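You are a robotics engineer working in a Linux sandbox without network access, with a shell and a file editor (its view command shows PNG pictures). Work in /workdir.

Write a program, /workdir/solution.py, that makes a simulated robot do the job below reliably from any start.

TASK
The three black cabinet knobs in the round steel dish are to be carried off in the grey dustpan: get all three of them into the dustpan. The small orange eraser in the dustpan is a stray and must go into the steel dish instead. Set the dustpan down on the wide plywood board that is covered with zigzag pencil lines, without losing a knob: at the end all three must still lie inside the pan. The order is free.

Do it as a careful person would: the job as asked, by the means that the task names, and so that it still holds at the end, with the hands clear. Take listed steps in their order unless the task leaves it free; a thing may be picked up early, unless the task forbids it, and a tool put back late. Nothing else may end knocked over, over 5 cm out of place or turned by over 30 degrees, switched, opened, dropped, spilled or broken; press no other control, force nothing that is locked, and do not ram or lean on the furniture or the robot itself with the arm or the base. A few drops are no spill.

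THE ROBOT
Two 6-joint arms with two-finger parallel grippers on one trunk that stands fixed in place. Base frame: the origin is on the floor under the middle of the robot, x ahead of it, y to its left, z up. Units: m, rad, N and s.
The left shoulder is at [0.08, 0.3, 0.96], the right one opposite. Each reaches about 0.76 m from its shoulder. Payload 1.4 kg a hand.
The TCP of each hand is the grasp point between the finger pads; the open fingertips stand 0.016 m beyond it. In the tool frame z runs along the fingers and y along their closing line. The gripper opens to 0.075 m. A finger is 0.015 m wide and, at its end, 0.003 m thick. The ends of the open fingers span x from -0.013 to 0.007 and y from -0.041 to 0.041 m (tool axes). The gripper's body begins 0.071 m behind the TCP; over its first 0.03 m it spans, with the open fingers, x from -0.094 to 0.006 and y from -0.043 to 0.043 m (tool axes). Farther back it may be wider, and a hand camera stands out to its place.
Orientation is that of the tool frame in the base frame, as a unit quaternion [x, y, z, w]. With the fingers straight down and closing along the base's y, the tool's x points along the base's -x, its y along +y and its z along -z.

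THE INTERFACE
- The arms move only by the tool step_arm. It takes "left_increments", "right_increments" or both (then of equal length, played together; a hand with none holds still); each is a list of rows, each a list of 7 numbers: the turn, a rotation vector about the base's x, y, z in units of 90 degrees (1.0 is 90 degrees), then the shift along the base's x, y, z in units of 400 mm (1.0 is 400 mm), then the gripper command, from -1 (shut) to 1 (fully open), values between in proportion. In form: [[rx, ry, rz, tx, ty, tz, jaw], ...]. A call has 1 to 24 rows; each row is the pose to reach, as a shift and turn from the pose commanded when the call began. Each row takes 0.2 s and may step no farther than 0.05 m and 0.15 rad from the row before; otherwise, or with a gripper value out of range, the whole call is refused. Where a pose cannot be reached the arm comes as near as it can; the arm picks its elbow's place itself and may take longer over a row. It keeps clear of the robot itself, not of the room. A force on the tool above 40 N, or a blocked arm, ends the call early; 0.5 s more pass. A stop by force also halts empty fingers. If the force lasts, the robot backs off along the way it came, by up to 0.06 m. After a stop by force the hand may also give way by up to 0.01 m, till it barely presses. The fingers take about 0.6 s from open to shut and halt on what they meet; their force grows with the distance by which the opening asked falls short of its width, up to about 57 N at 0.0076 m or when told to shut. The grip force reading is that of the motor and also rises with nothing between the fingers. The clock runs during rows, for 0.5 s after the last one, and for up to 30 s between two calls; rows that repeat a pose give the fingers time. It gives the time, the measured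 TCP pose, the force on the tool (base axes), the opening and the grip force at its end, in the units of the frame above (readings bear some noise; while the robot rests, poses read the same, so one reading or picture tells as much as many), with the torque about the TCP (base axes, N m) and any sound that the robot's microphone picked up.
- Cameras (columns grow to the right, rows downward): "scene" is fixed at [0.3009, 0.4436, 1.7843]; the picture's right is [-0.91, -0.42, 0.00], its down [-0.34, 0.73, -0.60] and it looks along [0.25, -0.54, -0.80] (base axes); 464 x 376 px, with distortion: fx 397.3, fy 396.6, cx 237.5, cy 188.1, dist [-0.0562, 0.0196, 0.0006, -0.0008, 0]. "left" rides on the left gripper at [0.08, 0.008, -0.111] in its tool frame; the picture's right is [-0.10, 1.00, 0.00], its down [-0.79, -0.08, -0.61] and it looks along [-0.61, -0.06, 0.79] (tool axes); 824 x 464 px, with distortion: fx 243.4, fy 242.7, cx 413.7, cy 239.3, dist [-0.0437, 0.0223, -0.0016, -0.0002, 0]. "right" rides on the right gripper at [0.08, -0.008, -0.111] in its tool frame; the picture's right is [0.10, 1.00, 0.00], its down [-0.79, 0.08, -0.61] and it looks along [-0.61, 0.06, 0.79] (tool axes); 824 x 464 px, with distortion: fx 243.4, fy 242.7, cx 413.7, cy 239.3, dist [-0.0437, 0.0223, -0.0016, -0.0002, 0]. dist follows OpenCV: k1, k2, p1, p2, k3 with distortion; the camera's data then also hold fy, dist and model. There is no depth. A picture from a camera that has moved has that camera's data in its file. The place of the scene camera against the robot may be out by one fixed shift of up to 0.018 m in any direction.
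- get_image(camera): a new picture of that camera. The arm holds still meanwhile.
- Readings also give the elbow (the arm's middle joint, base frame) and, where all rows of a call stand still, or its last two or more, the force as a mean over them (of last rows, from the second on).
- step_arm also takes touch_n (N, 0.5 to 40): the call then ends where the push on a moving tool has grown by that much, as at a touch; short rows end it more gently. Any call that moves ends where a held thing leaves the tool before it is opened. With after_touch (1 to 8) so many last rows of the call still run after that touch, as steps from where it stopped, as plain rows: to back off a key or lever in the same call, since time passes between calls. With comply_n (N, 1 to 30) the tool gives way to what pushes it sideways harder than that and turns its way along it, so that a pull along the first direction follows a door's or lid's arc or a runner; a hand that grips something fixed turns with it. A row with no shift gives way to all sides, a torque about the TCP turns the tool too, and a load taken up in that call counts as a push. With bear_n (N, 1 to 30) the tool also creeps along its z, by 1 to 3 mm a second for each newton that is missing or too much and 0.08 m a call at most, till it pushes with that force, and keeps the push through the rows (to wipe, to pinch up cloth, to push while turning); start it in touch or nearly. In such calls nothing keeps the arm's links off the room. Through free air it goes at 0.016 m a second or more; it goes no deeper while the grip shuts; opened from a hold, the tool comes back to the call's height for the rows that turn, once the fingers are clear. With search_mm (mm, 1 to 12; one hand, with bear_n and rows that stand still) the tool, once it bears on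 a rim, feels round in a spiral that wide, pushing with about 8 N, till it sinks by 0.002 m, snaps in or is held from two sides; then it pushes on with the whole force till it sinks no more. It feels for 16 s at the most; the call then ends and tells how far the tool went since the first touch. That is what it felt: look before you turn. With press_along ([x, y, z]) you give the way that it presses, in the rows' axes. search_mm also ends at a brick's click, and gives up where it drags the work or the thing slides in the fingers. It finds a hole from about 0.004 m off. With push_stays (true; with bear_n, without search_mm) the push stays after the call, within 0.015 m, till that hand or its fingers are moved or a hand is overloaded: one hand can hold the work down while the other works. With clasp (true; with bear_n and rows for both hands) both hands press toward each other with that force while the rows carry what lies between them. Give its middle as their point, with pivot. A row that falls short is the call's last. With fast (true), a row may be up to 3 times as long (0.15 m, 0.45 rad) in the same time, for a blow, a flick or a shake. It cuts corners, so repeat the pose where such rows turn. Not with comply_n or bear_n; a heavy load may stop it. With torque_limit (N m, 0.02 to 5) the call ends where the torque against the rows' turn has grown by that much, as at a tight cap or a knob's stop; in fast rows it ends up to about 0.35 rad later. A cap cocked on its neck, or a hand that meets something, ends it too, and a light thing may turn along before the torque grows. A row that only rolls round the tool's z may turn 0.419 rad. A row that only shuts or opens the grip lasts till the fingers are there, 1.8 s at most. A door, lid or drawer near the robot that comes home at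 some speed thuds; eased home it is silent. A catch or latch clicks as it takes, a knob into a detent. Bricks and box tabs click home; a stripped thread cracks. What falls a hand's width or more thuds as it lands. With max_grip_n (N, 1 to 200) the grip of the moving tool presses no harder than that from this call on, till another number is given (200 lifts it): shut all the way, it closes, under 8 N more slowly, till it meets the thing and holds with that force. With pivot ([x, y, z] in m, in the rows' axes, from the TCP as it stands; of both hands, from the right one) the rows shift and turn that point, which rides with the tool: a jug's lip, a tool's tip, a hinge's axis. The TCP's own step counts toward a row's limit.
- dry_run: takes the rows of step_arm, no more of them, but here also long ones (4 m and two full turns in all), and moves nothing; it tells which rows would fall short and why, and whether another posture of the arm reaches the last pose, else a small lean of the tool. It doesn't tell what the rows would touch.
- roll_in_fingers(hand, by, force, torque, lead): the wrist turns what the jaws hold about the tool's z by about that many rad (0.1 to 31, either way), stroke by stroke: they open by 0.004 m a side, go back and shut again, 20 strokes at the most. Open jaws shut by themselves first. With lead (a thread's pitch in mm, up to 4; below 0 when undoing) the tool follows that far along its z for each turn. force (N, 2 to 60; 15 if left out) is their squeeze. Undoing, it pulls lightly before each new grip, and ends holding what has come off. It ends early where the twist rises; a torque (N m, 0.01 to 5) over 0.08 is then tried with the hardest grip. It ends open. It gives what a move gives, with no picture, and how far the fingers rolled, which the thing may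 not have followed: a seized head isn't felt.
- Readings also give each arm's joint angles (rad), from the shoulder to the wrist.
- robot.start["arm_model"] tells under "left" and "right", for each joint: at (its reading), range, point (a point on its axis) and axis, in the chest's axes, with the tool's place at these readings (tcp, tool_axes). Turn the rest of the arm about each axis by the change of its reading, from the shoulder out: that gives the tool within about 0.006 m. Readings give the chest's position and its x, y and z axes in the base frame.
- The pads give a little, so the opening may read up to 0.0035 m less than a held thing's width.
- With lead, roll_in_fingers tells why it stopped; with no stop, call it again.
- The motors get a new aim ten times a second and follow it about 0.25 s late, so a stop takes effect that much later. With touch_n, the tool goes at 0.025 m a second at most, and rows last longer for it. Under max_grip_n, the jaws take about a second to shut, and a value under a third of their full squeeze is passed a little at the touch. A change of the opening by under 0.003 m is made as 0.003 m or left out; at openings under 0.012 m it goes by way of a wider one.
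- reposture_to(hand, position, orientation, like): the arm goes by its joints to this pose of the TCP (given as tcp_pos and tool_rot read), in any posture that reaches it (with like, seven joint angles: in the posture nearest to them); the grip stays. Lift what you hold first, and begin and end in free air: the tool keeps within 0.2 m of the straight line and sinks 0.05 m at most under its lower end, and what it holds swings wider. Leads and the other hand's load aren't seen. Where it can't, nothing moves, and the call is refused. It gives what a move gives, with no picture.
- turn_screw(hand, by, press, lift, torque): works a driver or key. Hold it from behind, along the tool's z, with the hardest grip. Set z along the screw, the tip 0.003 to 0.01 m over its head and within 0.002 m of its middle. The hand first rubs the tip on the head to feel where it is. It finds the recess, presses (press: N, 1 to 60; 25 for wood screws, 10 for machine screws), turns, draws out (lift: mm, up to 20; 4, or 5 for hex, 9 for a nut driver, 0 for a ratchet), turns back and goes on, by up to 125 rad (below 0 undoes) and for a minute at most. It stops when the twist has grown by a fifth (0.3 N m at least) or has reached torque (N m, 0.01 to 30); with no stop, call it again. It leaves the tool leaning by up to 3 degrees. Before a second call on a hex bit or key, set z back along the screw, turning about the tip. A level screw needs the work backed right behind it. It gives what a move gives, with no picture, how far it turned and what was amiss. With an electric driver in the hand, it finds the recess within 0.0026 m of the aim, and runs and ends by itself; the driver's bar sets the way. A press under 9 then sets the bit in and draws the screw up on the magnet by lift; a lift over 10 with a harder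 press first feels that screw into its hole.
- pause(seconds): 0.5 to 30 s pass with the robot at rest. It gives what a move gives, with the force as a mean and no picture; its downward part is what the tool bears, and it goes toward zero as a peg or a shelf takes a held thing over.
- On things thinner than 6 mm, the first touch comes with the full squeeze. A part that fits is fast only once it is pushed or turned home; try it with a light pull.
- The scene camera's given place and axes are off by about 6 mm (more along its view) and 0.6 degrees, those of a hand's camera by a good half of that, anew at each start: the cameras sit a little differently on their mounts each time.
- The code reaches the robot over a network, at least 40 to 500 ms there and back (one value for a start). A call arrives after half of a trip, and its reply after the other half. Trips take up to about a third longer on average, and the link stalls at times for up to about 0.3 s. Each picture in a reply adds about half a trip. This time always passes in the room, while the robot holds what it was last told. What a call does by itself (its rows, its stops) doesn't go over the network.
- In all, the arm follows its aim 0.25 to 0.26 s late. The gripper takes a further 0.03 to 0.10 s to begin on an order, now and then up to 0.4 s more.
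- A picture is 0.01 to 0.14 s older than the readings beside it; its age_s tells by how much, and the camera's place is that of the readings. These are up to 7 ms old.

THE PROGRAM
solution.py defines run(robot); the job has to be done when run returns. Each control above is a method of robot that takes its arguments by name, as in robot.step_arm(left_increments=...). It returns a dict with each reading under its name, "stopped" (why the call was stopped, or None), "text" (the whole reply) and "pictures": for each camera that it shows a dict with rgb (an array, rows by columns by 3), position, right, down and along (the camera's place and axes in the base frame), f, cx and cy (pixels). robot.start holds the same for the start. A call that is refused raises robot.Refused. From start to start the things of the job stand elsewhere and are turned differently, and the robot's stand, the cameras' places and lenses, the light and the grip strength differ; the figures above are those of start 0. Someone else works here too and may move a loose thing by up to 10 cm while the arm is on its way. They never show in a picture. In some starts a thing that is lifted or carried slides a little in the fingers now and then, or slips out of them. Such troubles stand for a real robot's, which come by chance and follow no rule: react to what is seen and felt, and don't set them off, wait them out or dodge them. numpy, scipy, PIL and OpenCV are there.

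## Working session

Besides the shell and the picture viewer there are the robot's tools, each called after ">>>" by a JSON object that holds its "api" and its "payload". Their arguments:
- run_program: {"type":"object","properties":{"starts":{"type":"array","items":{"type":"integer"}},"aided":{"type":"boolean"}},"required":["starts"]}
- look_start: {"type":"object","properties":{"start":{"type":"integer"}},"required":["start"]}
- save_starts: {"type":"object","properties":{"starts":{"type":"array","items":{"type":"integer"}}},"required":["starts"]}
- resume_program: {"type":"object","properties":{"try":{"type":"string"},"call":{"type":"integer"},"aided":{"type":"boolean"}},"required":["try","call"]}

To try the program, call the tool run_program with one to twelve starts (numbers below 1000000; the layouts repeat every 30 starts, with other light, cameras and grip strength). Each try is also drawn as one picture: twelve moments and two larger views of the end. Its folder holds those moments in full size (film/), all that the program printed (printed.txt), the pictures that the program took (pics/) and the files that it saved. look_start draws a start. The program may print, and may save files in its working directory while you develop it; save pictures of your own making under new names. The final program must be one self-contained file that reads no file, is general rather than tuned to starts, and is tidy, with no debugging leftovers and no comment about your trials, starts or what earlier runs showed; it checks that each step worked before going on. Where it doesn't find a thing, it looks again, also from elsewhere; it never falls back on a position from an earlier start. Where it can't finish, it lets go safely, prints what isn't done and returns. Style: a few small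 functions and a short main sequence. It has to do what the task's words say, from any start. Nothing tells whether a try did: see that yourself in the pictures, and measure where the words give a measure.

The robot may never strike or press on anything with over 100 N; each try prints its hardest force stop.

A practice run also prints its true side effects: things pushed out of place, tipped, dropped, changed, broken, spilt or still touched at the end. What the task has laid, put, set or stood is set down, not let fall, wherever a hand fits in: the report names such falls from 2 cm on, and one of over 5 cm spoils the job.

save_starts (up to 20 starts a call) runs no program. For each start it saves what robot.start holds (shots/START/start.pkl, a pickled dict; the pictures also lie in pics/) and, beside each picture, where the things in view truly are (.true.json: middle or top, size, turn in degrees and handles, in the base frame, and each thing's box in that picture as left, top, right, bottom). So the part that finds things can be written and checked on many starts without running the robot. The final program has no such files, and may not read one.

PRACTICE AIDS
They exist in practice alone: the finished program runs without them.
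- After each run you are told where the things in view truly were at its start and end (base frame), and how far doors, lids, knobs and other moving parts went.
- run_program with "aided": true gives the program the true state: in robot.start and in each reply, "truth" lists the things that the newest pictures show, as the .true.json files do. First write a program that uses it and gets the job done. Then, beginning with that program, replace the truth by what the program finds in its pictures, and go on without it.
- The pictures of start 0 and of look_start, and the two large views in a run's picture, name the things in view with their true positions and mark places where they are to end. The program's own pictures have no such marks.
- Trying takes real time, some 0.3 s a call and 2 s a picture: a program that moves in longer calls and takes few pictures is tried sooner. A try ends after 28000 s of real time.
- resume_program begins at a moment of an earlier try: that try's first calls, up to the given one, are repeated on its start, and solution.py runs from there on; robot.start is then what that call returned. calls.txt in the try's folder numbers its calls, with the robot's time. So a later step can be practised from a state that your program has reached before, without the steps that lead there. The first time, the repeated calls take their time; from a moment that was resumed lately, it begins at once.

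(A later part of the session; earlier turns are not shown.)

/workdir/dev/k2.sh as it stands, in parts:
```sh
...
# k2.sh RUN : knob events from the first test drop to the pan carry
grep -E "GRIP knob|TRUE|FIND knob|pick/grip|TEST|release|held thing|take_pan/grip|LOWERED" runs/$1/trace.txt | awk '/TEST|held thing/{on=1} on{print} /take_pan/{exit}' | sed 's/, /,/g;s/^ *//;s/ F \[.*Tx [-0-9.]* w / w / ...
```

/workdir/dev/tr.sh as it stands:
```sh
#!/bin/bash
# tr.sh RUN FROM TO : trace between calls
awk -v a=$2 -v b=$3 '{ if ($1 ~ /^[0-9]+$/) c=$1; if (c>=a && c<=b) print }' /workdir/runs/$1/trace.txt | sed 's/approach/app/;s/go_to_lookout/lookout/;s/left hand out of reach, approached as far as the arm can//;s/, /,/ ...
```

>>> {"api": "run_program", "payload": {"starts": [213,203,224,225,226,227], "aided": true}}

```text
start 213: the program ran to its end; ended at 238 s after 180 calls; force stops 0; side effects: none; picture: runs/024_start213/film.png
truly, at the start (base frame, m): cabinet knob middle [0.59, 0.315, 0.926], turned 0.0 degrees; dustpan middle [0.648, 0.08, 0.932], turned -180.0 degrees; cabinet knob middle [0.59, 0.265, 0.926], turned 0.0 degrees; eraser middle [0.65, 0.15, 0.909], turned 0.0 degrees; steel parts dish middle [0.615, 0.29, 0.921], turned 0.0 degrees; cabinet knob middle [0.64, 0.29, 0.926], turned 0.0 degrees; dustpan top [0.61, 0.08, 0.905], turned -180.0 degrees; penciled shelf panel middle [0.634, -0.272, 0.909], turned 91.0 degrees
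truly, at the end (base frame, m): cabinet knob middle [0.574, -0.299, 0.935], turned -12.0 degrees; dustpan middle [0.655, -0.284, 0.95], turned 162.0 degrees; cabinet knob middle [0.617, -0.266, 0.934], turned -69.0 degrees; eraser middle [0.62, 0.289, 0.92], turned -1.0 degrees; steel parts dish middle [0.615, 0.29, 0.921], turned 0.0 degrees; cabinet knob middle [0.601, -0.229, 0.934], turned -36.0 degrees; dustpan top [0.619, -0.273, 0.923], turned 162.0 degrees; penciled shelf panel middle [0.634, -0.272, 0.909], turned 91.0 degrees
truly, parts that move: first cleat screw slides from 0 (shut) to 24 (open) mm: 0 at the start, 0 to 0 on the way, 0 at the end; second cleat screw slides from 0 (shut) to 24 (open) mm: 0 at the start, 0 to 0 on the way, 0 at the end; cordless drill chuck turns from 0 (shut) to 360 (open) degrees: 0 at the start, 0 to 0 on the way, 0 at the end; first nail slides from 0 (shut) to 26 (open) mm: 0 at the start, 0 to 0 on the way, 0 at the end; second nail slides from 0 (shut) to 26 (open) mm: 0 at the start, 0 to 0 on the way, 0 at the end
calls 180 real 303s lost 0 picks 4 backs 0 searches 4 far 0

start 203: the program ran to its end; ended at 207 s after 179 calls; force stops 0; side effects: none; picture: runs/024_start203/film.png
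truly, at the start (base frame, m): cabinet knob middle [0.54, 0.265, 0.926], turned 0.0 degrees; dustpan middle [0.598, 0.03, 0.932], turned -180.0 degrees; cabinet knob middle [0.54, 0.215, 0.926], turned 0.0 degrees; eraser middle [0.6, 0.1, 0.909], turned 0.0 degrees; steel parts dish middle [0.565, 0.24, 0.921], turned 0.0 degrees; cabinet knob middle [0.59, 0.24, 0.926], turned 0.0 degrees; dustpan top [0.56, 0.03, 0.905], turned -180.0 degrees; penciled shelf panel middle [0.657, -0.358, 0.909], turned -13.0 degrees; second nail middle [0.798, -0.134, 0.958], slid to 0.0 (shut 0.0, open 0.026)
truly, at the end (base frame, m): cabinet knob middle [0.589, -0.412, 0.935], turned -8.0 degrees; dustpan middle [0.678, -0.372, 0.95], turned 162.0 degrees; cabinet knob middle [0.636, -0.38, 0.934], turned -80.0 degrees; eraser middle [0.567, 0.239, 0.92], turned -6.0 degrees; steel parts dish middle [0.565, 0.24, 0.921], turned 0.0 degrees; cabinet knob middle [0.626, -0.326, 0.934], turned -48.0 degrees; dustpan top [0.642, -0.361, 0.923], turned 162.0 degrees; penciled shelf panel middle [0.657, -0.358, 0.909], turned -13.0 degrees; vise jaw middle [0.526, 0.75, 0.961], slid to 0.05 (shut 0.0, open 0.08)
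truly, parts that move: second nail slides from 0 (shut) to 26 (open) mm: 0 at the start, 0 to 0 on the way, 0 at the end; second cleat screw slides from 0 (shut) to 24 (open) mm: 0 at the start, 0 to 0 on the way, 0 at the end; first cleat screw slides from 0 (shut) to 24 (open) mm: 0 at the start, 0 to 0 on the way, 0 at the end; first nail slides from 0 (shut) to 26 (open) mm: 0 at the start, 0 to 0 on the way, 0 at the end; cordless drill chuck turns from 0 (shut) to 360 (open) degrees: 0 at the start, 0 to 0 on the way, 0 at the end; vise jaw slides from 0 (shut) to 80 (open) mm: 50 at the start, 50 to 50 on the way, 50 at the end
calls 179 real 275s lost 0 picks 4 backs 0 searches 4 far 0

start 224: the program ran to its end; ended at 204 s after 181 calls; force stops 0; side effects: none; picture: runs/024_start224/film.png
truly, at the start (base frame, m): cabinet knob middle [0.54, 0.265, 0.926], turned 0.0 degrees; dustpan middle [0.598, 0.03, 0.932], turned -180.0 degrees; cabinet knob middle [0.54, 0.215, 0.926], turned 0.0 degrees; eraser middle [0.6, 0.1, 0.909], turned 0.0 degrees; steel parts dish middle [0.565, 0.24, 0.921], turned 0.0 degrees; cabinet knob middle [0.59, 0.24, 0.926], turned 0.0 degrees; dustpan top [0.56, 0.03, 0.905], turned -180.0 degrees; penciled shelf panel middle [0.631, -0.326, 0.909], turned -8.0 degrees; second nail middle [0.798, -0.134, 0.958], slid to 0.0 (shut 0.0, open 0.026)
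truly, at the end (base frame, m): cabinet knob middle [0.642, -0.33, 0.934], turned -6.0 degrees; dustpan middle [0.653, -0.338, 0.95], turned 163.0 degrees; cabinet knob middle [0.615, -0.377, 0.934], turned -83.0 degrees; eraser middle [0.572, 0.236, 0.92], turned -5.0 degrees; steel parts dish middle [0.565, 0.24, 0.921], turned 0.0 degrees; cabinet knob middle [0.561, -0.366, 0.935], turned -46.0 degrees; dustpan top [0.617, -0.327, 0.923], turned 163.0 degrees; penciled shelf panel middle [0.631, -0.326, 0.909], turned -8.0 degrees; vise jaw middle [0.526, 0.75, 0.961], slid to 0.05 (shut 0.0, open 0.08)
truly, parts that move: second nail slides from 0 (shut) to 26 (open) mm: 0 at the start, 0 to 0 on the way, 0 at the end; second cleat screw slides from 0 (shut) to 24 (open) mm: 0 at the start, 0 to 0 on the way, 0 at the end; first cleat screw slides from 0 (shut) to 24 (open) mm: 0 at the start, 0 to 0 on the way, 0 at the end; first nail slides from 0 (shut) to 26 (open) mm: 0 at the start, 0 to 0 on the way, 0 at the end; cordless drill chuck turns from 0 (shut) to 360 (open) degrees: 0 at the start, 0 to 0 on the way, 0 at the end; cordless drill trigger slides from 0 (shut) to 8 (open) mm: -0 at the start, -0 to -0 on the way, -0 at the end; vise handle turns from 0 (shut) to 360 (open) degrees: -0 at the start, -0 to -0 on the way, -0 at the end; vise jaw slides from 0 (shut) to 80 (open) mm: 50 at the start, 50 to 50 on the way, 50 at the end
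calls 181 real 269s lost 0 picks 4 backs 0 searches 4 far 0

start 225: the program ran to its end; ended at 204 s after 205 calls; force stops 0; side effects: none; picture: runs/024_start225/film.png
truly, at the start (base frame, m): cabinet knob middle [0.54, 0.215, 0.926], turned 0.0 degrees; dustpan middle [0.598, -0.02, 0.932], turned -180.0 degrees; cabinet knob middle [0.54, 0.165, 0.926], turned 0.0 degrees; eraser middle [0.6, 0.05, 0.909], turned 0.0 degrees; steel parts dish middle [0.565, 0.19, 0.921], turned 0.0 degrees; cabinet knob middle [0.59, 0.19, 0.926], turned 0.0 degrees; dustpan top [0.56, -0.02, 0.905], turned -180.0 degrees; penciled shelf panel middle [0.684, -0.413, 0.909], turned 2.0 degrees; vise handle middle [0.417, 0.7, 0.946], turned to -0.0 degrees (shut 0.0, open 360.0); second nail middle [0.798, -0.184, 0.958], slid to 0.0 (shut 0.0, open 0.026); vise jaw middle [0.526, 0.7, 0.961], slid to 0.05 (shut 0.0, open 0.08); first cleat screw middle [0.825, 0.223, 0.945], slid to 0.0 (shut 0.0, open 0.024); trim strip middle [0.795, -0.124, 0.941], turned -87.0 degrees; cleat middle [0.819, 0.153, 0.927], turned -95.0 degrees; pine batten middle [0.807, -0.12, 0.919], turned -94.0 degrees
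truly, at the end (base frame, m): cabinet knob middle [0.693, -0.405, 0.934], turned -11.0 degrees; dustpan middle [0.705, -0.428, 0.95], turned 162.0 degrees; cabinet knob middle [0.638, -0.449, 0.934], turned -7.0 degrees; eraser middle [0.574, 0.185, 0.92], turned -12.0 degrees; steel parts dish middle [0.565, 0.19, 0.921], turned 0.0 degrees; cabinet knob middle [0.635, -0.395, 0.935], turned -55.0 degrees; dustpan top [0.668, -0.417, 0.923], turned 162.0 degrees; penciled shelf panel middle [0.684, -0.413, 0.909], turned 2.0 degrees; vise handle middle [0.417, 0.7, 0.946], turned to -0.0 degrees (shut 0.0, open 360.0); vise jaw middle [0.526, 0.7, 0.961], slid to 0.05 (shut 0.0, open 0.08); cordless drill chuck middle [0.848, 0.46, 1.102], turned to 0.0 degrees (shut 0.0, open 360.0); trim strip middle [0.795, -0.124, 0.941], turned -87.0 degrees
truly, parts that move: vise handle turns from 0 (shut) to 360 (open) degrees: -0 at the start, -0 to -0 on the way, -0 at the end; second nail slides from 0 (shut) to 26 (open) mm: 0 at the start, 0 to 0 on the way, 0 at the end; vise jaw slides from 0 (shut) to 80 (open) mm: 50 at the start, 50 to 50 on the way, 50 at the end; first cleat screw slides from 0 (shut) to 24 (open) mm: 0 at the start, 0 to 0 on the way, 0 at the end; second cleat screw slides from 0 (shut) to 24 (open) mm: 0 at the start, 0 to 0 on the way, 0 at the end; first nail slides from 0 (shut) to 26 (open) mm: 0 at the start, 0 to 0 on the way, 0 at the end; cordless drill chuck turns from 0 (shut) to 360 (open) degrees: 0 at the start, 0 to 0 on the way, 0 at the end; cordless drill trigger slides from 0 (shut) to 8 (open) mm: -0 at the start, -0 to -0 on the way, -0 at the end
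The knob slipped out of the fingers.
calls 205 real 287s lost 0 picks 5 backs 0 searches 4 far 2

start 226: the program ran to its end; ended at 172 s after 183 calls; force stops 0; side effects: none; picture: runs/024_start226/film.png
truly, at the start (base frame, m): cabinet knob middle [0.54, 0.215, 0.926], turned 0.0 degrees; dustpan middle [0.598, -0.02, 0.932], turned -180.0 degrees; cabinet knob middle [0.54, 0.165, 0.926], turned 0.0 degrees; eraser middle [0.6, 0.05, 0.909], turned 0.0 degrees; steel parts dish middle [0.565, 0.19, 0.921], turned 0.0 degrees; cabinet knob middle [0.59, 0.19, 0.926], turned 0.0 degrees; dustpan top [0.56, -0.02, 0.905], turned -180.0 degrees; penciled shelf panel middle [0.569, -0.368, 0.909], turned 97.0 degrees; vise handle middle [0.417, 0.7, 0.946], turned to -0.0 degrees (shut 0.0, open 360.0); vise jaw middle [0.526, 0.7, 0.961], slid to 0.05 (shut 0.0, open 0.08); first cleat screw middle [0.825, 0.223, 0.945], slid to 0.0 (shut 0.0, open 0.024); cleat middle [0.819, 0.153, 0.927], turned -95.0 degrees
truly, at the end (base frame, m): cabinet knob middle [0.506, -0.409, 0.935], turned -12.0 degrees; dustpan middle [0.592, -0.381, 0.95], turned 163.0 degrees; cabinet knob middle [0.555, -0.366, 0.934], turned -77.0 degrees; eraser middle [0.569, 0.186, 0.92], turned -13.0 degrees; steel parts dish middle [0.565, 0.19, 0.921], turned 0.0 degrees; cabinet knob middle [0.53, -0.317, 0.935], turned -38.0 degrees; dustpan top [0.556, -0.369, 0.923], turned 163.0 degrees; penciled shelf panel middle [0.569, -0.368, 0.909], turned 97.0 degrees; vise jaw middle [0.526, 0.7, 0.961], slid to 0.05 (shut 0.0, open 0.08); cordless drill chuck middle [0.848, 0.46, 1.102], turned to 0.0 degrees (shut 0.0, open 360.0)
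truly, parts that move: vise handle turns from 0 (shut) to 360 (open) degrees: -0 at the start, -0 to -0 on the way, -0 at the end; vise jaw slides from 0 (shut) to 80 (open) mm: 50 at the start, 50 to 50 on the way, 50 at the end; first cleat screw slides from 0 (shut) to 24 (open) mm: 0 at the start, 0 to 0 on the way, 0 at the end; second cleat screw slides from 0 (shut) to 24 (open) mm: 0 at the start, 0 to 0 on the way, 0 at the end; first nail slides from 0 (shut) to 26 (open) mm: 0 at the start, 0 to 0 on the way, 0 at the end; second nail slides from 0 (shut) to 26 (open) mm: 0 at the start, 0 to 0 on the way, 0 at the end; cordless drill chuck turns from 0 (shut) to 360 (open) degrees: 0 at the start, 0 to 0 on the way, 0 at the end; cordless drill trigger slides from 0 (shut) to 8 (open) mm: -0 at the start, -0 to -0 on the way, -0 at the end
calls 183 real 239s lost 0 picks 4 backs 0 searches 4 far 0

start 227: the program ran to its end; ended at 170 s after 172 calls; force stops 0; side effects: none; picture: runs/024_start227/film.png
truly, at the start (base frame, m): cabinet knob middle [0.54, 0.265, 0.926], turned 0.0 degrees; dustpan middle [0.598, 0.03, 0.932], turned -180.0 degrees; cabinet knob middle [0.54, 0.215, 0.926], turned 0.0 degrees; eraser middle [0.6, 0.1, 0.909], turned 0.0 degrees; steel parts dish middle [0.565, 0.24, 0.921], turned 0.0 degrees; cabinet knob middle [0.59, 0.24, 0.926], turned 0.0 degrees; dustpan top [0.56, 0.03, 0.905], turned -180.0 degrees; penciled shelf panel middle [0.627, -0.342, 0.909], turned -88.0 degrees; second nail middle [0.798, -0.134, 0.958], slid to 0.0 (shut 0.0, open 0.026)
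truly, at the end (base frame, m): cabinet knob middle [0.61, -0.362, 0.934], turned -9.0 degrees; dustpan middle [0.646, -0.352, 0.95], turned 162.0 degrees; cabinet knob middle [0.564, -0.395, 0.934], turned -95.0 degrees; eraser middle [0.574, 0.238, 0.92], turned -7.0 degrees; steel parts dish middle [0.565, 0.24, 0.921], turned 0.0 degrees; cabinet knob middle [0.591, -0.316, 0.934], turned -40.0 degrees; dustpan top [0.61, -0.341, 0.923], turned 162.0 degrees; penciled shelf panel middle [0.627, -0.342, 0.909], turned -88.0 degrees; vise handle middle [0.417, 0.75, 0.946], turned to -0.0 degrees (shut 0.0, open 360.0); vise jaw middle [0.526, 0.75, 0.961], slid to 0.05 (shut 0.0, open 0.08)
truly, parts that move: second nail slides from 0 (shut) to 26 (open) mm: 0 at the start, 0 to 0 on the way, 0 at the end; cordless drill chuck turns from 0 (shut) to 360 (open) degrees: 0 at the start, 0 to 0 on the way, 0 at the end; first cleat screw slides from 0 (shut) to 24 (open) mm: 0 at the start, 0 to 0 on the way, 0 at the end; second cleat screw slides from 0 (shut) to 24 (open) mm: 0 at the start, 0 to 0 on the way, 0 at the end; first nail slides from 0 (shut) to 26 (open) mm: 0 at the start, 0 to 0 on the way, 0 at the end; cordless drill trigger slides from 0 (shut) to 8 (open) mm: -0 at the start, -0 to -0 on the way, -0 at the end; cordless drill direction switch slides from -4 (shut) to 4 (open) mm: 4 at the start, 4 to 4 on the way, 4 at the end; vise handle turns from 0 (shut) to 360 (open) degrees: -0 at the start, -0 to -0 on the way, -0 at the end
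calls 172 real 243s lost 0 picks 4 backs 0 searches 4 far 0
```

```bash
cd /workdir; for r in 213 203 224 225 226 227; do echo -n "$r: "; grep -E "put/(cross_gap|approach)" runs/024_start$r/trace.txt | sed 's/, /,/g' | awk '{split($8,a,","); gsub(/\]/,"",a[3]); printf "%s%s ", ($4 ~ /travel/ ? ($4 ~ /cross/ ? "| s" : "HIGH") : ($4 ~ /cross/ ? "e" : "a")), a[3]} END {print ""}'; done; python dev/ev2.py 024 | sed 's/panz.* t [0-9]*//'; for r in 213 203 224 225 226 227; do awk '/take_pan/{exit} /TRUE/{print}' runs/024_start$r/trace.txt | grep -oE "(dish|pan) \[[^]]*\]" | sort -u | tr -d ' ' | tr '\n' ' '; echo; done; n=$(grep -n "held thing" runs/024_start225/trace.txt | head -1 | cut -d: -f2 | cut -d' ' -f1); dev/tr.sh 024_start225 $((n-2)) $((n+2)) 200 | sed 's/ F \[/ F[/;s/Tx [-0-9.]* //;s/ q4 [0-9.]*//'
```

```text
213: | s976 e949 a948 | s980 e951 a941 a944 | s959 e964 HIGH959 a949 | s977 e953 a958 
203: | s982 e950 a944 | s974 e944 a945 | s977 e949 a938 | s978 e954 a958 
224: | s975 e951 a937 a946 a948 | s972 e943 a948 | s963 e954 a944 a939 | s981 e956 a954 
225: | s974 e945 a943 a932 | s977 e942 a945 a931 | s981 e941 a934 a945 | s974 e953 a958 
226: | s983 e944 a947 a940 | s974 e941 a946 a937 | s971 e954 a938 | s977 e956 a957 
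227: | s972 e946 a943 | s973 e943 a941 | s960 e957 a944 | s976 e954 a959 
203 q 0.81  w296 w296 68:low[3,-3,6] w296 w211 w027
213 q 0.78  w297 w297 w293 w209 w026
224 q 0.8  w295 w295 w296 w211 w027
225 q 0.85  w294 w297 w297 w294 w21 w028
226 q 0.82  w296 w296 65:low[2,-2,7] w296 w211 148:low[0,0,-7] w027
227 q 0.81  w299 w297 w297 w211 135:low[-1,1,-7] w027
dish[615,290,921] pan[647,79,932] pan[648,79,932] pan[648,80,932] 
dish[565,240,921] pan[598,30,932] pan[598,31,932] 
dish[565,240,921] pan[598,30,932] pan[598,31,932] pan[598,32,932] pan[599,33,932] 
dish[565,190,921] pan[597,-20,932] pan[598,-20,932] 
dish[565,190,921] pan[598,-20,932] 
dish[565,240,921] pan[596,31,932] pan[596,32,932] pan[597,32,932] pan[598,30,932] 
15 16s l pick/grip d [0,0,0] at [537,158,921] [37,28] F[8,-4,1] w 0.0294  
16 18s l pick/rise d [0,0,51] at [537,160,981] [35,30] F[-1,0,-1] w 0.0056 stopped in row 3 (left hand): the held thing left the tool; the commanded pose is now the measured one ['sto
17 20s l survey/lookout d [-96,64,111] at [443,217,1083] [-7,23] F[-1,-1,-3] w 0.075  
18    LOOK [{'D': (0.92,48),'P': (0.89,171)}] err [0,-1,0] [1,31,1] dish [567,185,900] y-4 t0 pan [553,-23,900] y-1 t0 1.6s
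      TRUE knob [549,171,926] y17 t0
      FIND knob  -> [549,166,914] y0 t0 0.80; [590,183,914] y0 t0 0.78; [541,210,914] y0 t0 0.77;
      FIND eraser  -> [587,46,903] y-7 t0 1.00;
      GRIP knob [541,210,914] slant -0.45 [0,0,5] open 44 cost 0.9
```

```bash
cd /workdir; cp dev/final.py dev/final_v9.py; cp dev/final.py solution.py; grep -nE "open\(|pickle|truth|import |print\(" solution.py
```

```text
7:from collections import Counter, namedtuple
9:import cv2
10:import numpy as np
11:from scipy.spatial.distance import cdist
12:from scipy.spatial.transform import Rotation as Rot
624:            print('The', self.load.name, 'slipped out of the fingers.')
1021:        print('Not done:', reason)
```

>>> {"api": "run_program", "payload": {"starts": [228,229,230,231,232,233,234,235,236,237,238,239]}}

```text
start 228: the program ran to its end; ended at 187 s after 174 calls; force stops 0; side effects: none; picture: runs/025_start228/film.png
truly, at the start (base frame, m): cabinet knob middle [0.54, 0.265, 0.926], turned 0.0 degrees; dustpan middle [0.598, 0.03, 0.932], turned -180.0 degrees; cabinet knob middle [0.54, 0.215, 0.926], turned 0.0 degrees; eraser middle [0.6, 0.1, 0.909], turned 0.0 degrees; steel parts dish middle [0.565, 0.24, 0.921], turned 0.0 degrees; cabinet knob middle [0.59, 0.24, 0.926], turned 0.0 degrees; dustpan top [0.56, 0.03, 0.905], turned -180.0 degrees; penciled shelf panel middle [0.612, -0.352, 0.909], turned 80.0 degrees; second nail middle [0.798, -0.134, 0.958], slid to 0.0 (shut 0.0, open 0.026)
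truly, at the end (base frame, m): cabinet knob middle [0.642, -0.358, 0.934], turned -6.0 degrees; dustpan middle [0.633, -0.363, 0.95], turned 163.0 degrees; cabinet knob middle [0.604, -0.406, 0.934], turned -91.0 degrees; eraser middle [0.571, 0.238, 0.92], turned -5.0 degrees; steel parts dish middle [0.565, 0.24, 0.921], turned 0.0 degrees; cabinet knob middle [0.585, -0.358, 0.934], turned -41.0 degrees; dustpan top [0.597, -0.352, 0.923], turned 163.0 degrees; penciled shelf panel middle [0.612, -0.352, 0.909], turned 80.0 degrees; vise handle middle [0.417, 0.75, 0.946], turned to -0.0 degrees (shut 0.0, open 360.0); vise jaw middle [0.526, 0.75, 0.961], slid to 0.05 (shut 0.0, open 0.08)
truly, parts that move: second nail slides from 0 (shut) to 26 (open) mm: 0 at the start, 0 to 0 on the way, 0 at the end; second cleat screw slides from 0 (shut) to 24 (open) mm: 0 at the start, 0 to 0 on the way, 0 at the end; first cleat screw slides from 0 (shut) to 24 (open) mm: 0 at the start, 0 to 0 on the way, 0 at the end; first nail slides from 0 (shut) to 26 (open) mm: 0 at the start, 0 to 0 on the way, 0 at the end; cordless drill chuck turns from 0 (shut) to 360 (open) degrees: 0 at the start, 0 to 0 on the way, 0 at the end; cordless drill trigger slides from 0 (shut) to 8 (open) mm: -0 at the start, -0 to -0 on the way, -0 at the end; vise handle turns from 0 (shut) to 360 (open) degrees: -0 at the start, -0 to -0 on the way, -0 at the end; vise jaw slides from 0 (shut) to 80 (open) mm: 50 at the start, 50 to 50 on the way, 50 at the end

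start 229: the program ran to its end; ended at 198 s after 173 calls; force stops 0; side effects: none; picture: runs/025_start229/film.png
truly, at the start (base frame, m): cabinet knob middle [0.54, 0.315, 0.926], turned 0.0 degrees; dustpan middle [0.598, 0.08, 0.932], turned -180.0 degrees; cabinet knob middle [0.54, 0.265, 0.926], turned 0.0 degrees; eraser middle [0.6, 0.15, 0.909], turned 0.0 degrees; steel parts dish middle [0.565, 0.29, 0.921], turned 0.0 degrees; cabinet knob middle [0.59, 0.29, 0.926], turned 0.0 degrees; dustpan top [0.56, 0.08, 0.905], turned -180.0 degrees; penciled shelf panel middle [0.575, -0.259, 0.909], turned -82.0 degrees; cleat middle [0.819, 0.253, 0.927], turned -95.0 degrees; first cleat screw middle [0.825, 0.323, 0.945], slid to 0.0 (shut 0.0, open 0.024); second cleat screw middle [0.812, 0.184, 0.945], slid to 0.0 (shut 0.0, open 0.024); shelf end middle [0.844, 0.26, 0.909], turned -84.0 degrees
truly, at the end (base frame, m): cabinet knob middle [0.557, -0.311, 0.934], turned -5.0 degrees; dustpan middle [0.596, -0.271, 0.95], turned 162.0 degrees; cabinet knob middle [0.602, -0.274, 0.934], turned -70.0 degrees; eraser middle [0.571, 0.291, 0.92], turned -1.0 degrees; steel parts dish middle [0.565, 0.29, 0.921], turned 0.0 degrees; cabinet knob middle [0.507, -0.298, 0.935], turned -48.0 degrees; dustpan top [0.56, -0.26, 0.923], turned 162.0 degrees; penciled shelf panel middle [0.575, -0.259, 0.909], turned -82.0 degrees; trim strip middle [0.795, -0.024, 0.941], turned -87.0 degrees; cleat middle [0.819, 0.253, 0.927], turned -95.0 degrees
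truly, parts that move: first cleat screw slides from 0 (shut) to 24 (open) mm: 0 at the start, 0 to 0 on the way, 0 at the end; second cleat screw slides from 0 (shut) to 24 (open) mm: 0 at the start, 0 to 0 on the way, 0 at the end; first nail slides from 0 (shut) to 26 (open) mm: 0 at the start, 0 to 0 on the way, 0 at the end; second nail slides from 0 (shut) to 26 (open) mm: 0 at the start, 0 to 0 on the way, 0 at the end; cordless drill chuck turns from 0 (shut) to 360 (open) degrees: 0 at the start, 0 to 0 on the way, 0 at the end; cordless drill trigger slides from 0 (shut) to 8 (open) mm: -0 at the start, -0 to -0 on the way, -0 at the end

start 230: the program ran to its end; ended at 174 s after 176 calls; force stops 0; side effects: none; picture: runs/025_start230/film.png
truly, at the start (base frame, m): cabinet knob middle [0.54, 0.265, 0.926], turned 0.0 degrees; dustpan middle [0.598, 0.03, 0.932], turned -180.0 degrees; cabinet knob middle [0.54, 0.215, 0.926], turned 0.0 degrees; eraser middle [0.6, 0.1, 0.909], turned 0.0 degrees; steel parts dish middle [0.565, 0.24, 0.921], turned 0.0 degrees; cabinet knob middle [0.59, 0.24, 0.926], turned 0.0 degrees; dustpan top [0.56, 0.03, 0.905], turned -180.0 degrees; penciled shelf panel middle [0.591, -0.326, 0.909], turned 74.0 degrees; second nail middle [0.798, -0.134, 0.958], slid to 0.0 (shut 0.0, open 0.026)
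truly, at the end (base frame, m): cabinet knob middle [0.605, -0.318, 0.934], turned -6.0 degrees; dustpan middle [0.611, -0.338, 0.95], turned 162.0 degrees; cabinet knob middle [0.575, -0.366, 0.934], turned -92.0 degrees; eraser middle [0.567, 0.239, 0.92], turned -5.0 degrees; steel parts dish middle [0.565, 0.24, 0.921], turned 0.0 degrees; cabinet knob middle [0.52, -0.364, 0.935], turned -47.0 degrees; dustpan top [0.575, -0.326, 0.923], turned 162.0 degrees; penciled shelf panel middle [0.591, -0.326, 0.909], turned 74.0 degrees; vise handle middle [0.417, 0.75, 0.946], turned to -0.0 degrees (shut 0.0, open 360.0); vise jaw middle [0.526, 0.75, 0.961], slid to 0.05 (shut 0.0, open 0.08)
truly, parts that move: second nail slides from 0 (shut) to 26 (open) mm: 0 at the start, 0 to 0 on the way, 0 at the end; second cleat screw slides from 0 (shut) to 24 (open) mm: 0 at the start, 0 to 0 on the way, 0 at the end; first cleat screw slides from 0 (shut) to 24 (open) mm: 0 at the start, 0 to 0 on the way, 0 at the end; first nail slides from 0 (shut) to 26 (open) mm: 0 at the start, 0 to 0 on the way, 0 at the end; cordless drill chuck turns from 0 (shut) to 360 (open) degrees: 0 at the start, 0 to 0 on the way, 0 at the end; cordless drill trigger slides from 0 (shut) to 8 (open) mm: -0 at the start, -0 to -0 on the way, -0 at the end; vise handle turns from 0 (shut) to 360 (open) degrees: -0 at the start, -0 to -0 on the way, -0 at the end; vise jaw slides from 0 (shut) to 80 (open) mm: 50 at the start, 50 to 50 on the way, 50 at the end

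start 231: the program ran to its end; ended at 198 s after 176 calls; force stops 0; side effects: none; picture: runs/025_start231/film.png
truly, at the start (base frame, m): cabinet knob middle [0.59, 0.315, 0.926], turned 0.0 degrees; dustpan middle [0.648, 0.08, 0.932], turned -180.0 degrees; cabinet knob middle [0.59, 0.265, 0.926], turned 0.0 degrees; eraser middle [0.65, 0.15, 0.909], turned 0.0 degrees; steel parts dish middle [0.615, 0.29, 0.921], turned 0.0 degrees; cabinet knob middle [0.64, 0.29, 0.926], turned 0.0 degrees; dustpan top [0.61, 0.08, 0.905], turned -180.0 degrees; penciled shelf panel middle [0.669, -0.257, 0.909], turned -94.0 degrees
truly, at the end (base frame, m): cabinet knob middle [0.609, -0.285, 0.934], turned -12.0 degrees; dustpan middle [0.689, -0.271, 0.95], turned 162.0 degrees; cabinet knob middle [0.647, -0.248, 0.934], turned -61.0 degrees; eraser middle [0.613, 0.289, 0.92], turned 0.0 degrees; steel parts dish middle [0.615, 0.29, 0.921], turned 0.0 degrees; cabinet knob middle [0.637, -0.203, 0.934], turned -35.0 degrees; dustpan top [0.653, -0.26, 0.923], turned 162.0 degrees; penciled shelf panel middle [0.669, -0.257, 0.909], turned -94.0 degrees
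truly, parts that move: cordless drill chuck turns from 0 (shut) to 360 (open) degrees: 0 at the start, 0 to 0 on the way, 0 at the end; first cleat screw slides from 0 (shut) to 24 (open) mm: 0 at the start, 0 to 0 on the way, 0 at the end; second cleat screw slides from 0 (shut) to 24 (open) mm: 0 at the start, 0 to 0 on the way, 0 at the end; first nail slides from 0 (shut) to 26 (open) mm: 0 at the start, 0 to 0 on the way, 0 at the end; second nail slides from 0 (shut) to 26 (open) mm: 0 at the start, 0 to 0 on the way, 0 at the end; cordless drill trigger slides from 0 (shut) to 8 (open) mm: -0 at the start, -0 to -0 on the way, -0 at the end

start 232: the program ran to its end; ended at 225 s after 169 calls; force stops 0; side effects: none; picture: runs/025_start232/film.png
truly, at the start (base frame, m): cabinet knob middle [0.54, 0.265, 0.926], turned 0.0 degrees; dustpan middle [0.598, 0.03, 0.932], turned -180.0 degrees; cabinet knob middle [0.54, 0.215, 0.926], turned 0.0 degrees; eraser middle [0.6, 0.1, 0.909], turned 0.0 degrees; steel parts dish middle [0.565, 0.24, 0.921], turned 0.0 degrees; cabinet knob middle [0.59, 0.24, 0.926], turned 0.0 degrees; dustpan top [0.56, 0.03, 0.905], turned -180.0 degrees; penciled shelf panel middle [0.635, -0.395, 0.909], turned -19.0 degrees; second nail middle [0.798, -0.134, 0.958], slid to 0.0 (shut 0.0, open 0.026)
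truly, at the end (base frame, m): cabinet knob middle [0.634, -0.393, 0.934], turned -5.0 degrees; dustpan middle [0.654, -0.408, 0.95], turned 162.0 degrees; cabinet knob middle [0.608, -0.444, 0.934], turned -92.0 degrees; eraser middle [0.567, 0.237, 0.92], turned -8.0 degrees; steel parts dish middle [0.565, 0.24, 0.921], turned 0.0 degrees; cabinet knob middle [0.575, -0.404, 0.935], turned -43.0 degrees; dustpan top [0.618, -0.397, 0.923], turned 162.0 degrees; penciled shelf panel middle [0.635, -0.395, 0.909], turned -19.0 degrees; vise jaw middle [0.526, 0.75, 0.961], slid to 0.05 (shut 0.0, open 0.08)
truly, parts that move: second nail slides from 0 (shut) to 26 (open) mm: 0 at the start, 0 to 0 on the way, 0 at the end; second cleat screw slides from 0 (shut) to 24 (open) mm: 0 at the start, 0 to 0 on the way, 0 at the end; first cleat screw slides from 0 (shut) to 24 (open) mm: 0 at the start, 0 to 0 on the way, 0 at the end; first nail slides from 0 (shut) to 26 (open) mm: 0 at the start, 0 to 0 on the way, 0 at the end; cordless drill chuck turns from 0 (shut) to 360 (open) degrees: 0 at the start, 0 to 0 on the way, 0 at the end; cordless drill trigger slides from 0 (shut) to 8 (open) mm: -0 at the start, -0 to -0 on the way, -0 at the end; vise handle turns from 0 (shut) to 360 (open) degrees: -0 at the start, -0 to -0 on the way, -0 at the end; vise jaw slides from 0 (shut) to 80 (open) mm: 50 at the start, 50 to 50 on the way, 50 at the end

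start 233: the program ran to its end; ended at 201 s after 172 calls; force stops 0; side effects: none; picture: runs/025_start233/film.png
truly, at the start (base frame, m): cabinet knob middle [0.54, 0.265, 0.926], turned 0.0 degrees; dustpan middle [0.598, 0.03, 0.932], turned -180.0 degrees; cabinet knob middle [0.54, 0.215, 0.926], turned 0.0 degrees; eraser middle [0.6, 0.1, 0.909], turned 0.0 degrees; steel parts dish middle [0.565, 0.24, 0.921], turned 0.0 degrees; cabinet knob middle [0.59, 0.24, 0.926], turned 0.0 degrees; dustpan top [0.56, 0.03, 0.905], turned -180.0 degrees; penciled shelf panel middle [0.657, -0.358, 0.909], turned -13.0 degrees; second nail middle [0.798, -0.134, 0.958], slid to 0.0 (shut 0.0, open 0.026)
truly, at the end (base frame, m): cabinet knob middle [0.661, -0.345, 0.934], turned 4.0 degrees; dustpan middle [0.68, -0.373, 0.95], turned 162.0 degrees; cabinet knob middle [0.627, -0.388, 0.934], turned -80.0 degrees; eraser middle [0.568, 0.239, 0.92], turned -7.0 degrees; steel parts dish middle [0.565, 0.24, 0.921], turned 0.0 degrees; cabinet knob middle [0.587, -0.427, 0.934], turned -48.0 degrees; dustpan top [0.643, -0.362, 0.923], turned 162.0 degrees; penciled shelf panel middle [0.657, -0.358, 0.909], turned -13.0 degrees; vise handle middle [0.417, 0.75, 0.946], turned to -0.0 degrees (shut 0.0, open 360.0); vise jaw middle [0.526, 0.75, 0.961], slid to 0.05 (shut 0.0, open 0.08)
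truly, parts that move: second nail slides from 0 (shut) to 26 (open) mm: 0 at the start, 0 to 0 on the way, 0 at the end; second cleat screw slides from 0 (shut) to 24 (open) mm: 0 at the start, 0 to 0 on the way, 0 at the end; first cleat screw slides from 0 (shut) to 24 (open) mm: 0 at the start, 0 to 0 on the way, 0 at the end; first nail slides from 0 (shut) to 26 (open) mm: 0 at the start, 0 to 0 on the way, 0 at the end; cordless drill chuck turns from 0 (shut) to 360 (open) degrees: 0 at the start, 0 to 0 on the way, 0 at the end; cordless drill trigger slides from 0 (shut) to 8 (open) mm: -0 at the start, -0 to -0 on the way, -0 at the end; vise handle turns from 0 (shut) to 360 (open) degrees: -0 at the start, -0 to -0 on the way, -0 at the end; vise jaw slides from 0 (shut) to 80 (open) mm: 50 at the start, 50 to 50 on the way, 50 at the end

start 234: the program ran to its end; ended at 207 s after 179 calls; force stops 0; side effects: none; picture: runs/025_start234/film.png
truly, at the start (base frame, m): cabinet knob middle [0.59, 0.315, 0.926], turned 0.0 degrees; dustpan middle [0.648, 0.08, 0.932], turned -180.0 degrees; cabinet knob middle [0.59, 0.265, 0.926], turned 0.0 degrees; eraser middle [0.65, 0.15, 0.909], turned 0.0 degrees; steel parts dish middle [0.615, 0.29, 0.921], turned 0.0 degrees; cabinet knob middle [0.64, 0.29, 0.926], turned 0.0 degrees; dustpan top [0.61, 0.08, 0.905], turned -180.0 degrees; penciled shelf panel middle [0.634, -0.328, 0.909], turned 75.0 degrees
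truly, at the end (base frame, m): cabinet knob middle [0.574, -0.366, 0.934], turned -13.0 degrees; dustpan middle [0.655, -0.343, 0.95], turned 162.0 degrees; cabinet knob middle [0.613, -0.328, 0.934], turned -71.0 degrees; eraser middle [0.613, 0.29, 0.92], turned -1.0 degrees; steel parts dish middle [0.615, 0.29, 0.921], turned 0.0 degrees; cabinet knob middle [0.596, -0.282, 0.935], turned -36.0 degrees; dustpan top [0.619, -0.331, 0.923], turned 162.0 degrees; penciled shelf panel middle [0.634, -0.328, 0.909], turned 75.0 degrees
truly, parts that move: second cleat screw slides from 0 (shut) to 24 (open) mm: 0 at the start, 0 to 0 on the way, 0 at the end; cordless drill chuck turns from 0 (shut) to 360 (open) degrees: 0 at the start, 0 to 0 on the way, 0 at the end; first cleat screw slides from 0 (shut) to 24 (open) mm: 0 at the start, 0 to 0 on the way, 0 at the end; first nail slides from 0 (shut) to 26 (open) mm: 0 at the start, 0 to 0 on the way, 0 at the end; second nail slides from 0 (shut) to 26 (open) mm: 0 at the start, 0 to 0 on the way, 0 at the end; cordless drill trigger slides from 0 (shut) to 8 (open) mm: -0 at the start, -0 to -0 on the way, -0 at the end

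start 235: the program ran to its end; ended at 185 s after 173 calls; force stops 0; side effects: none; picture: runs/025_start235/film.png
truly, at the start (base frame, m): cabinet knob middle [0.54, 0.215, 0.926], turned 0.0 degrees; dustpan middle [0.598, -0.02, 0.932], turned -180.0 degrees; cabinet knob middle [0.54, 0.165, 0.926], turned 0.0 degrees; eraser middle [0.6, 0.05, 0.909], turned 0.0 degrees; steel parts dish middle [0.565, 0.19, 0.921], turned 0.0 degrees; cabinet knob middle [0.59, 0.19, 0.926], turned 0.0 degrees; dustpan top [0.56, -0.02, 0.905], turned -180.0 degrees; penciled shelf panel middle [0.567, -0.372, 0.909], turned -89.0 degrees; second nail middle [0.798, -0.184, 0.958], slid to 0.0 (shut 0.0, open 0.026); vise jaw middle [0.526, 0.7, 0.961], slid to 0.05 (shut 0.0, open 0.08); first cleat screw middle [0.825, 0.223, 0.945], slid to 0.0 (shut 0.0, open 0.024); trim strip middle [0.795, -0.124, 0.941], turned -87.0 degrees; cleat middle [0.819, 0.153, 0.927], turned -95.0 degrees; pine batten middle [0.807, -0.12, 0.919], turned -94.0 degrees
truly, at the end (base frame, m): cabinet knob middle [0.504, -0.408, 0.934], turned -11.0 degrees; dustpan middle [0.587, -0.388, 0.95], turned 162.0 degrees; cabinet knob middle [0.555, -0.367, 0.934], turned -76.0 degrees; eraser middle [0.566, 0.185, 0.92], turned -13.0 degrees; steel parts dish middle [0.565, 0.19, 0.921], turned 0.0 degrees; cabinet knob middle [0.529, -0.319, 0.935], turned -38.0 degrees; dustpan top [0.551, -0.376, 0.923], turned 162.0 degrees; penciled shelf panel middle [0.567, -0.372, 0.909], turned -89.0 degrees; vise jaw middle [0.526, 0.7, 0.961], slid to 0.05 (shut 0.0, open 0.08); cordless drill chuck middle [0.848, 0.46, 1.102], turned to 0.0 degrees (shut 0.0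, open 360.0)
truly, parts that move: second nail slides from 0 (shut) to 26 (open) mm: 0 at the start, 0 to 0 on the way, 0 at the end; vise jaw slides from 0 (shut) to 80 (open) mm: 50 at the start, 50 to 50 on the way, 50 at the end; first cleat screw slides from 0 (shut) to 24 (open) mm: 0 at the start, 0 to 0 on the way, 0 at the end; second cleat screw slides from 0 (shut) to 24 (open) mm: 0 at the start, 0 to 0 on the way, 0 at the end; first nail slides from 0 (shut) to 26 (open) mm: 0 at the start, 0 to 0 on the way, 0 at the end; cordless drill chuck turns from 0 (shut) to 360 (open) degrees: 0 at the start, 0 to 0 on the way, 0 at the end; cordless drill trigger slides from 0 (shut) to 8 (open) mm: -0 at the start, -0 to -0 on the way, -0 at the end

start 236: the program ran to its end; ended at 202 s after 169 calls; force stops 0; side effects: none; picture: runs/025_start236/film.png
truly, at the start (base frame, m): cabinet knob middle [0.54, 0.265, 0.926], turned 0.0 degrees; dustpan middle [0.598, 0.03, 0.932], turned -180.0 degrees; cabinet knob middle [0.54, 0.215, 0.926], turned 0.0 degrees; eraser middle [0.6, 0.1, 0.909], turned 0.0 degrees; steel parts dish middle [0.565, 0.24, 0.921], turned 0.0 degrees; cabinet knob middle [0.59, 0.24, 0.926], turned 0.0 degrees; dustpan top [0.56, 0.03, 0.905], turned -180.0 degrees; penciled shelf panel middle [0.57, -0.277, 0.909], turned 80.0 degrees; second nail middle [0.798, -0.134, 0.958], slid to 0.0 (shut 0.0, open 0.026)
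truly, at the end (base frame, m): cabinet knob middle [0.588, -0.282, 0.934], turned 1.0 degrees; dustpan middle [0.594, -0.294, 0.95], turned 161.0 degrees; cabinet knob middle [0.551, -0.32, 0.934], turned -83.0 degrees; eraser middle [0.57, 0.238, 0.92], turned -7.0 degrees; steel parts dish middle [0.565, 0.24, 0.921], turned 0.0 degrees; cabinet knob middle [0.5, -0.322, 0.935], turned -50.0 degrees; dustpan top [0.559, -0.281, 0.923], turned 161.0 degrees; penciled shelf panel middle [0.57, -0.277, 0.909], turned 80.0 degrees; vise jaw middle [0.526, 0.75, 0.961], slid to 0.05 (shut 0.0, open 0.08)
truly, parts that move: second nail slides from 0 (shut) to 26 (open) mm: 0 at the start, 0 to 0 on the way, 0 at the end; second cleat screw slides from 0 (shut) to 24 (open) mm: 0 at the start, 0 to 0 on the way, 0 at the end; first cleat screw slides from 0 (shut) to 24 (open) mm: 0 at the start, 0 to 0 on the way, 0 at the end; first nail slides from 0 (shut) to 26 (open) mm: 0 at the start, 0 to 0 on the way, 0 at the end; cordless drill chuck turns from 0 (shut) to 360 (open) degrees: 0 at the start, 0 to 0 on the way, 0 at the end; cordless drill trigger slides from 0 (shut) to 8 (open) mm: -0 at the start, -0 to -0 on the way, -0 at the end; vise handle turns from 0 (shut) to 360 (open) degrees: -0 at the start, -0 to -0 on the way, -0 at the end; vise jaw slides from 0 (shut) to 80 (open) mm: 50 at the start, 50 to 50 on the way, 50 at the end

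start 237: the program ran to its end; ended at 172 s after 171 calls; force stops 0; side effects: none; picture: runs/025_start237/film.png
truly, at the start (base frame, m): cabinet knob middle [0.54, 0.265, 0.926], turned 0.0 degrees; dustpan middle [0.598, 0.03, 0.932], turned -180.0 degrees; cabinet knob middle [0.54, 0.215, 0.926], turned 0.0 degrees; eraser middle [0.6, 0.1, 0.909], turned 0.0 degrees; steel parts dish middle [0.565, 0.24, 0.921], turned 0.0 degrees; cabinet knob middle [0.59, 0.24, 0.926], turned 0.0 degrees; dustpan top [0.56, 0.03, 0.905], turned -180.0 degrees; penciled shelf panel middle [0.634, -0.341, 0.909], turned 15.0 degrees; second nail middle [0.798, -0.134, 0.958], slid to 0.0 (shut 0.0, open 0.026)
truly, at the end (base frame, m): cabinet knob middle [0.651, -0.341, 0.934], turned 2.0 degrees; dustpan middle [0.654, -0.352, 0.95], turned 162.0 degrees; cabinet knob middle [0.621, -0.382, 0.934], turned -83.0 degrees; eraser middle [0.57, 0.237, 0.92], turned -7.0 degrees; steel parts dish middle [0.565, 0.24, 0.921], turned 0.0 degrees; cabinet knob middle [0.565, -0.377, 0.935], turned -47.0 degrees; dustpan top [0.618, -0.34, 0.923], turned 162.0 degrees; penciled shelf panel middle [0.634, -0.341, 0.909], turned 15.0 degrees; vise handle middle [0.417, 0.75, 0.946], turned to -0.0 degrees (shut 0.0, open 360.0); vise jaw middle [0.526, 0.75, 0.961], slid to 0.05 (shut 0.0, open 0.08)
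truly, parts that move: second nail slides from 0 (shut) to 26 (open) mm: 0 at the start, 0 to 0 on the way, 0 at the end; second cleat screw slides from 0 (shut) to 24 (open) mm: 0 at the start, 0 to 0 on the way, 0 at the end; first cleat screw slides from 0 (shut) to 24 (open) mm: 0 at the start, 0 to 0 on the way, 0 at the end; first nail slides from 0 (shut) to 26 (open) mm: 0 at the start, 0 to 0 on the way, 0 at the end; cordless drill chuck turns from 0 (shut) to 360 (open) degrees: 0 at the start, 0 to 0 on the way, 0 at the end; cordless drill trigger slides from 0 (shut) to 8 (open) mm: -0 at the start, -0 to -0 on the way, -0 at the end; vise handle turns from 0 (shut) to 360 (open) degrees: -0 at the start, -0 to -0 on the way, -0 at the end; vise jaw slides from 0 (shut) to 80 (open) mm: 50 at the start, 50 to 50 on the way, 50 at the end

start 238: the program ran to its end; ended at 215 s after 188 calls; force stops 0; side effects: none; picture: runs/025_start238/film.png
truly, at the start (base frame, m): cabinet knob middle [0.54, 0.265, 0.926], turned 0.0 degrees; dustpan middle [0.598, 0.03, 0.932], turned -180.0 degrees; cabinet knob middle [0.54, 0.215, 0.926], turned 0.0 degrees; eraser middle [0.6, 0.1, 0.909], turned 0.0 degrees; steel parts dish middle [0.565, 0.24, 0.921], turned 0.0 degrees; cabinet knob middle [0.59, 0.24, 0.926], turned 0.0 degrees; dustpan top [0.56, 0.03, 0.905], turned -180.0 degrees; penciled shelf panel middle [0.654, -0.349, 0.909], turned 168.0 degrees; second nail middle [0.798, -0.134, 0.958], slid to 0.0 (shut 0.0, open 0.026)
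truly, at the end (base frame, m): cabinet knob middle [0.668, -0.339, 0.934], turned -4.0 degrees; dustpan middle [0.678, -0.364, 0.95], turned 162.0 degrees; cabinet knob middle [0.624, -0.389, 0.934], turned -93.0 degrees; eraser middle [0.569, 0.239, 0.92], turned -6.0 degrees; steel parts dish middle [0.565, 0.24, 0.921], turned 0.0 degrees; cabinet knob middle [0.619, -0.334, 0.934], turned -38.0 degrees; dustpan top [0.642, -0.352, 0.923], turned 162.0 degrees; penciled shelf panel middle [0.654, -0.349, 0.909], turned 168.0 degrees; vise handle middle [0.417, 0.75, 0.946], turned to -0.0 degrees (shut 0.0, open 360.0); vise jaw middle [0.526, 0.75, 0.961], slid to 0.05 (shut 0.0, open 0.08)
truly, parts that move: second nail slides from 0 (shut) to 26 (open) mm: 0 at the start, 0 to 0 on the way, 0 at the end; second cleat screw slides from 0 (shut) to 24 (open) mm: 0 at the start, 0 to 0 on the way, 0 at the end; first cleat screw slides from 0 (shut) to 24 (open) mm: 0 at the start, 0 to 0 on the way, 0 at the end; first nail slides from 0 (shut) to 26 (open) mm: 0 at the start, 0 to 0 on the way, 0 at the end; cordless drill chuck turns from 0 (shut) to 360 (open) degrees: 0 at the start, 0 to 0 on the way, 0 at the end; cordless drill trigger slides from 0 (shut) to 8 (open) mm: -0 at the start, -0 to -0 on the way, -0 at the end; vise handle turns from 0 (shut) to 360 (open) degrees: -0 at the start, -0 to -0 on the way, -0 at the end; vise jaw slides from 0 (shut) to 80 (open) mm: 50 at the start, 50 to 50 on the way, 50 at the end

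start 239: the program ran to its end; ended at 227 s after 163 calls; force stops 0; side effects: none; picture: runs/025_start239/film.png
truly, at the start (base frame, m): cabinet knob middle [0.54, 0.215, 0.926], turned 0.0 degrees; dustpan middle [0.598, -0.02, 0.932], turned -180.0 degrees; cabinet knob middle [0.54, 0.165, 0.926], turned 0.0 degrees; eraser middle [0.6, 0.05, 0.909], turned 0.0 degrees; steel parts dish middle [0.565, 0.19, 0.921], turned 0.0 degrees; cabinet knob middle [0.59, 0.19, 0.926], turned 0.0 degrees; dustpan top [0.56, -0.02, 0.905], turned -180.0 degrees; penciled shelf panel middle [0.637, -0.309, 0.909], turned -89.0 degrees; vise handle middle [0.417, 0.7, 0.946], turned to -0.0 degrees (shut 0.0, open 360.0); second nail middle [0.798, -0.184, 0.958], slid to 0.0 (shut 0.0, open 0.026); vise jaw middle [0.526, 0.7, 0.961], slid to 0.05 (shut 0.0, open 0.08); trim strip middle [0.795, -0.124, 0.941], turned -87.0 degrees; first cleat screw middle [0.825, 0.223, 0.945], slid to 0.0 (shut 0.0, open 0.024); pine batten middle [0.807, -0.12, 0.919], turned -94.0 degrees
truly, at the end (base frame, m): cabinet knob middle [0.578, -0.33, 0.934], turned -10.0 degrees; dustpan middle [0.657, -0.321, 0.95], turned 162.0 degrees; cabinet knob middle [0.619, -0.296, 0.934], turned -77.0 degrees; eraser middle [0.567, 0.188, 0.92], turned -13.0 degrees; steel parts dish middle [0.565, 0.19, 0.921], turned 0.0 degrees; cabinet knob middle [0.602, -0.25, 0.935], turned -37.0 degrees; dustpan top [0.62, -0.31, 0.923], turned 162.0 degrees; penciled shelf panel middle [0.637, -0.309, 0.909], turned -89.0 degrees; vise handle middle [0.417, 0.7, 0.946], turned to -0.0 degrees (shut 0.0, open 360.0); vise jaw middle [0.526, 0.7, 0.961], slid to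 0.05 (shut 0.0, open 0.08); cordless drill chuck middle [0.848, 0.46, 1.102], turned to 0.0 degrees (shut 0.0, open 360.0); trim strip middle [0.795, -0.124, 0.941], turned -87.0 degrees
truly, parts that move: vise handle turns from 0 (shut) to 360 (open) degrees: -0 at the start, -0 to -0 on the way, -0 at the end; second nail slides from 0 (shut) to 26 (open) mm: 0 at the start, 0 to 0 on the way, 0 at the end; vise jaw slides from 0 (shut) to 80 (open) mm: 50 at the start, 50 to 50 on the way, 50 at the end; first cleat screw slides from 0 (shut) to 24 (open) mm: 0 at the start, 0 to 0 on the way, 0 at the end; second cleat screw slides from 0 (shut) to 24 (open) mm: 0 at the start, 0 to 0 on the way, 0 at the end; first nail slides from 0 (shut) to 26 (open) mm: 0 at the start, 0 to 0 on the way, 0 at the end; cordless drill chuck turns from 0 (shut) to 360 (open) degrees: 0 at the start, 0 to 0 on the way, 0 at the end; cordless drill trigger slides from 0 (shut) to 8 (open) mm: -0 at the start, -0 to -0 on the way, -0 at the end
```

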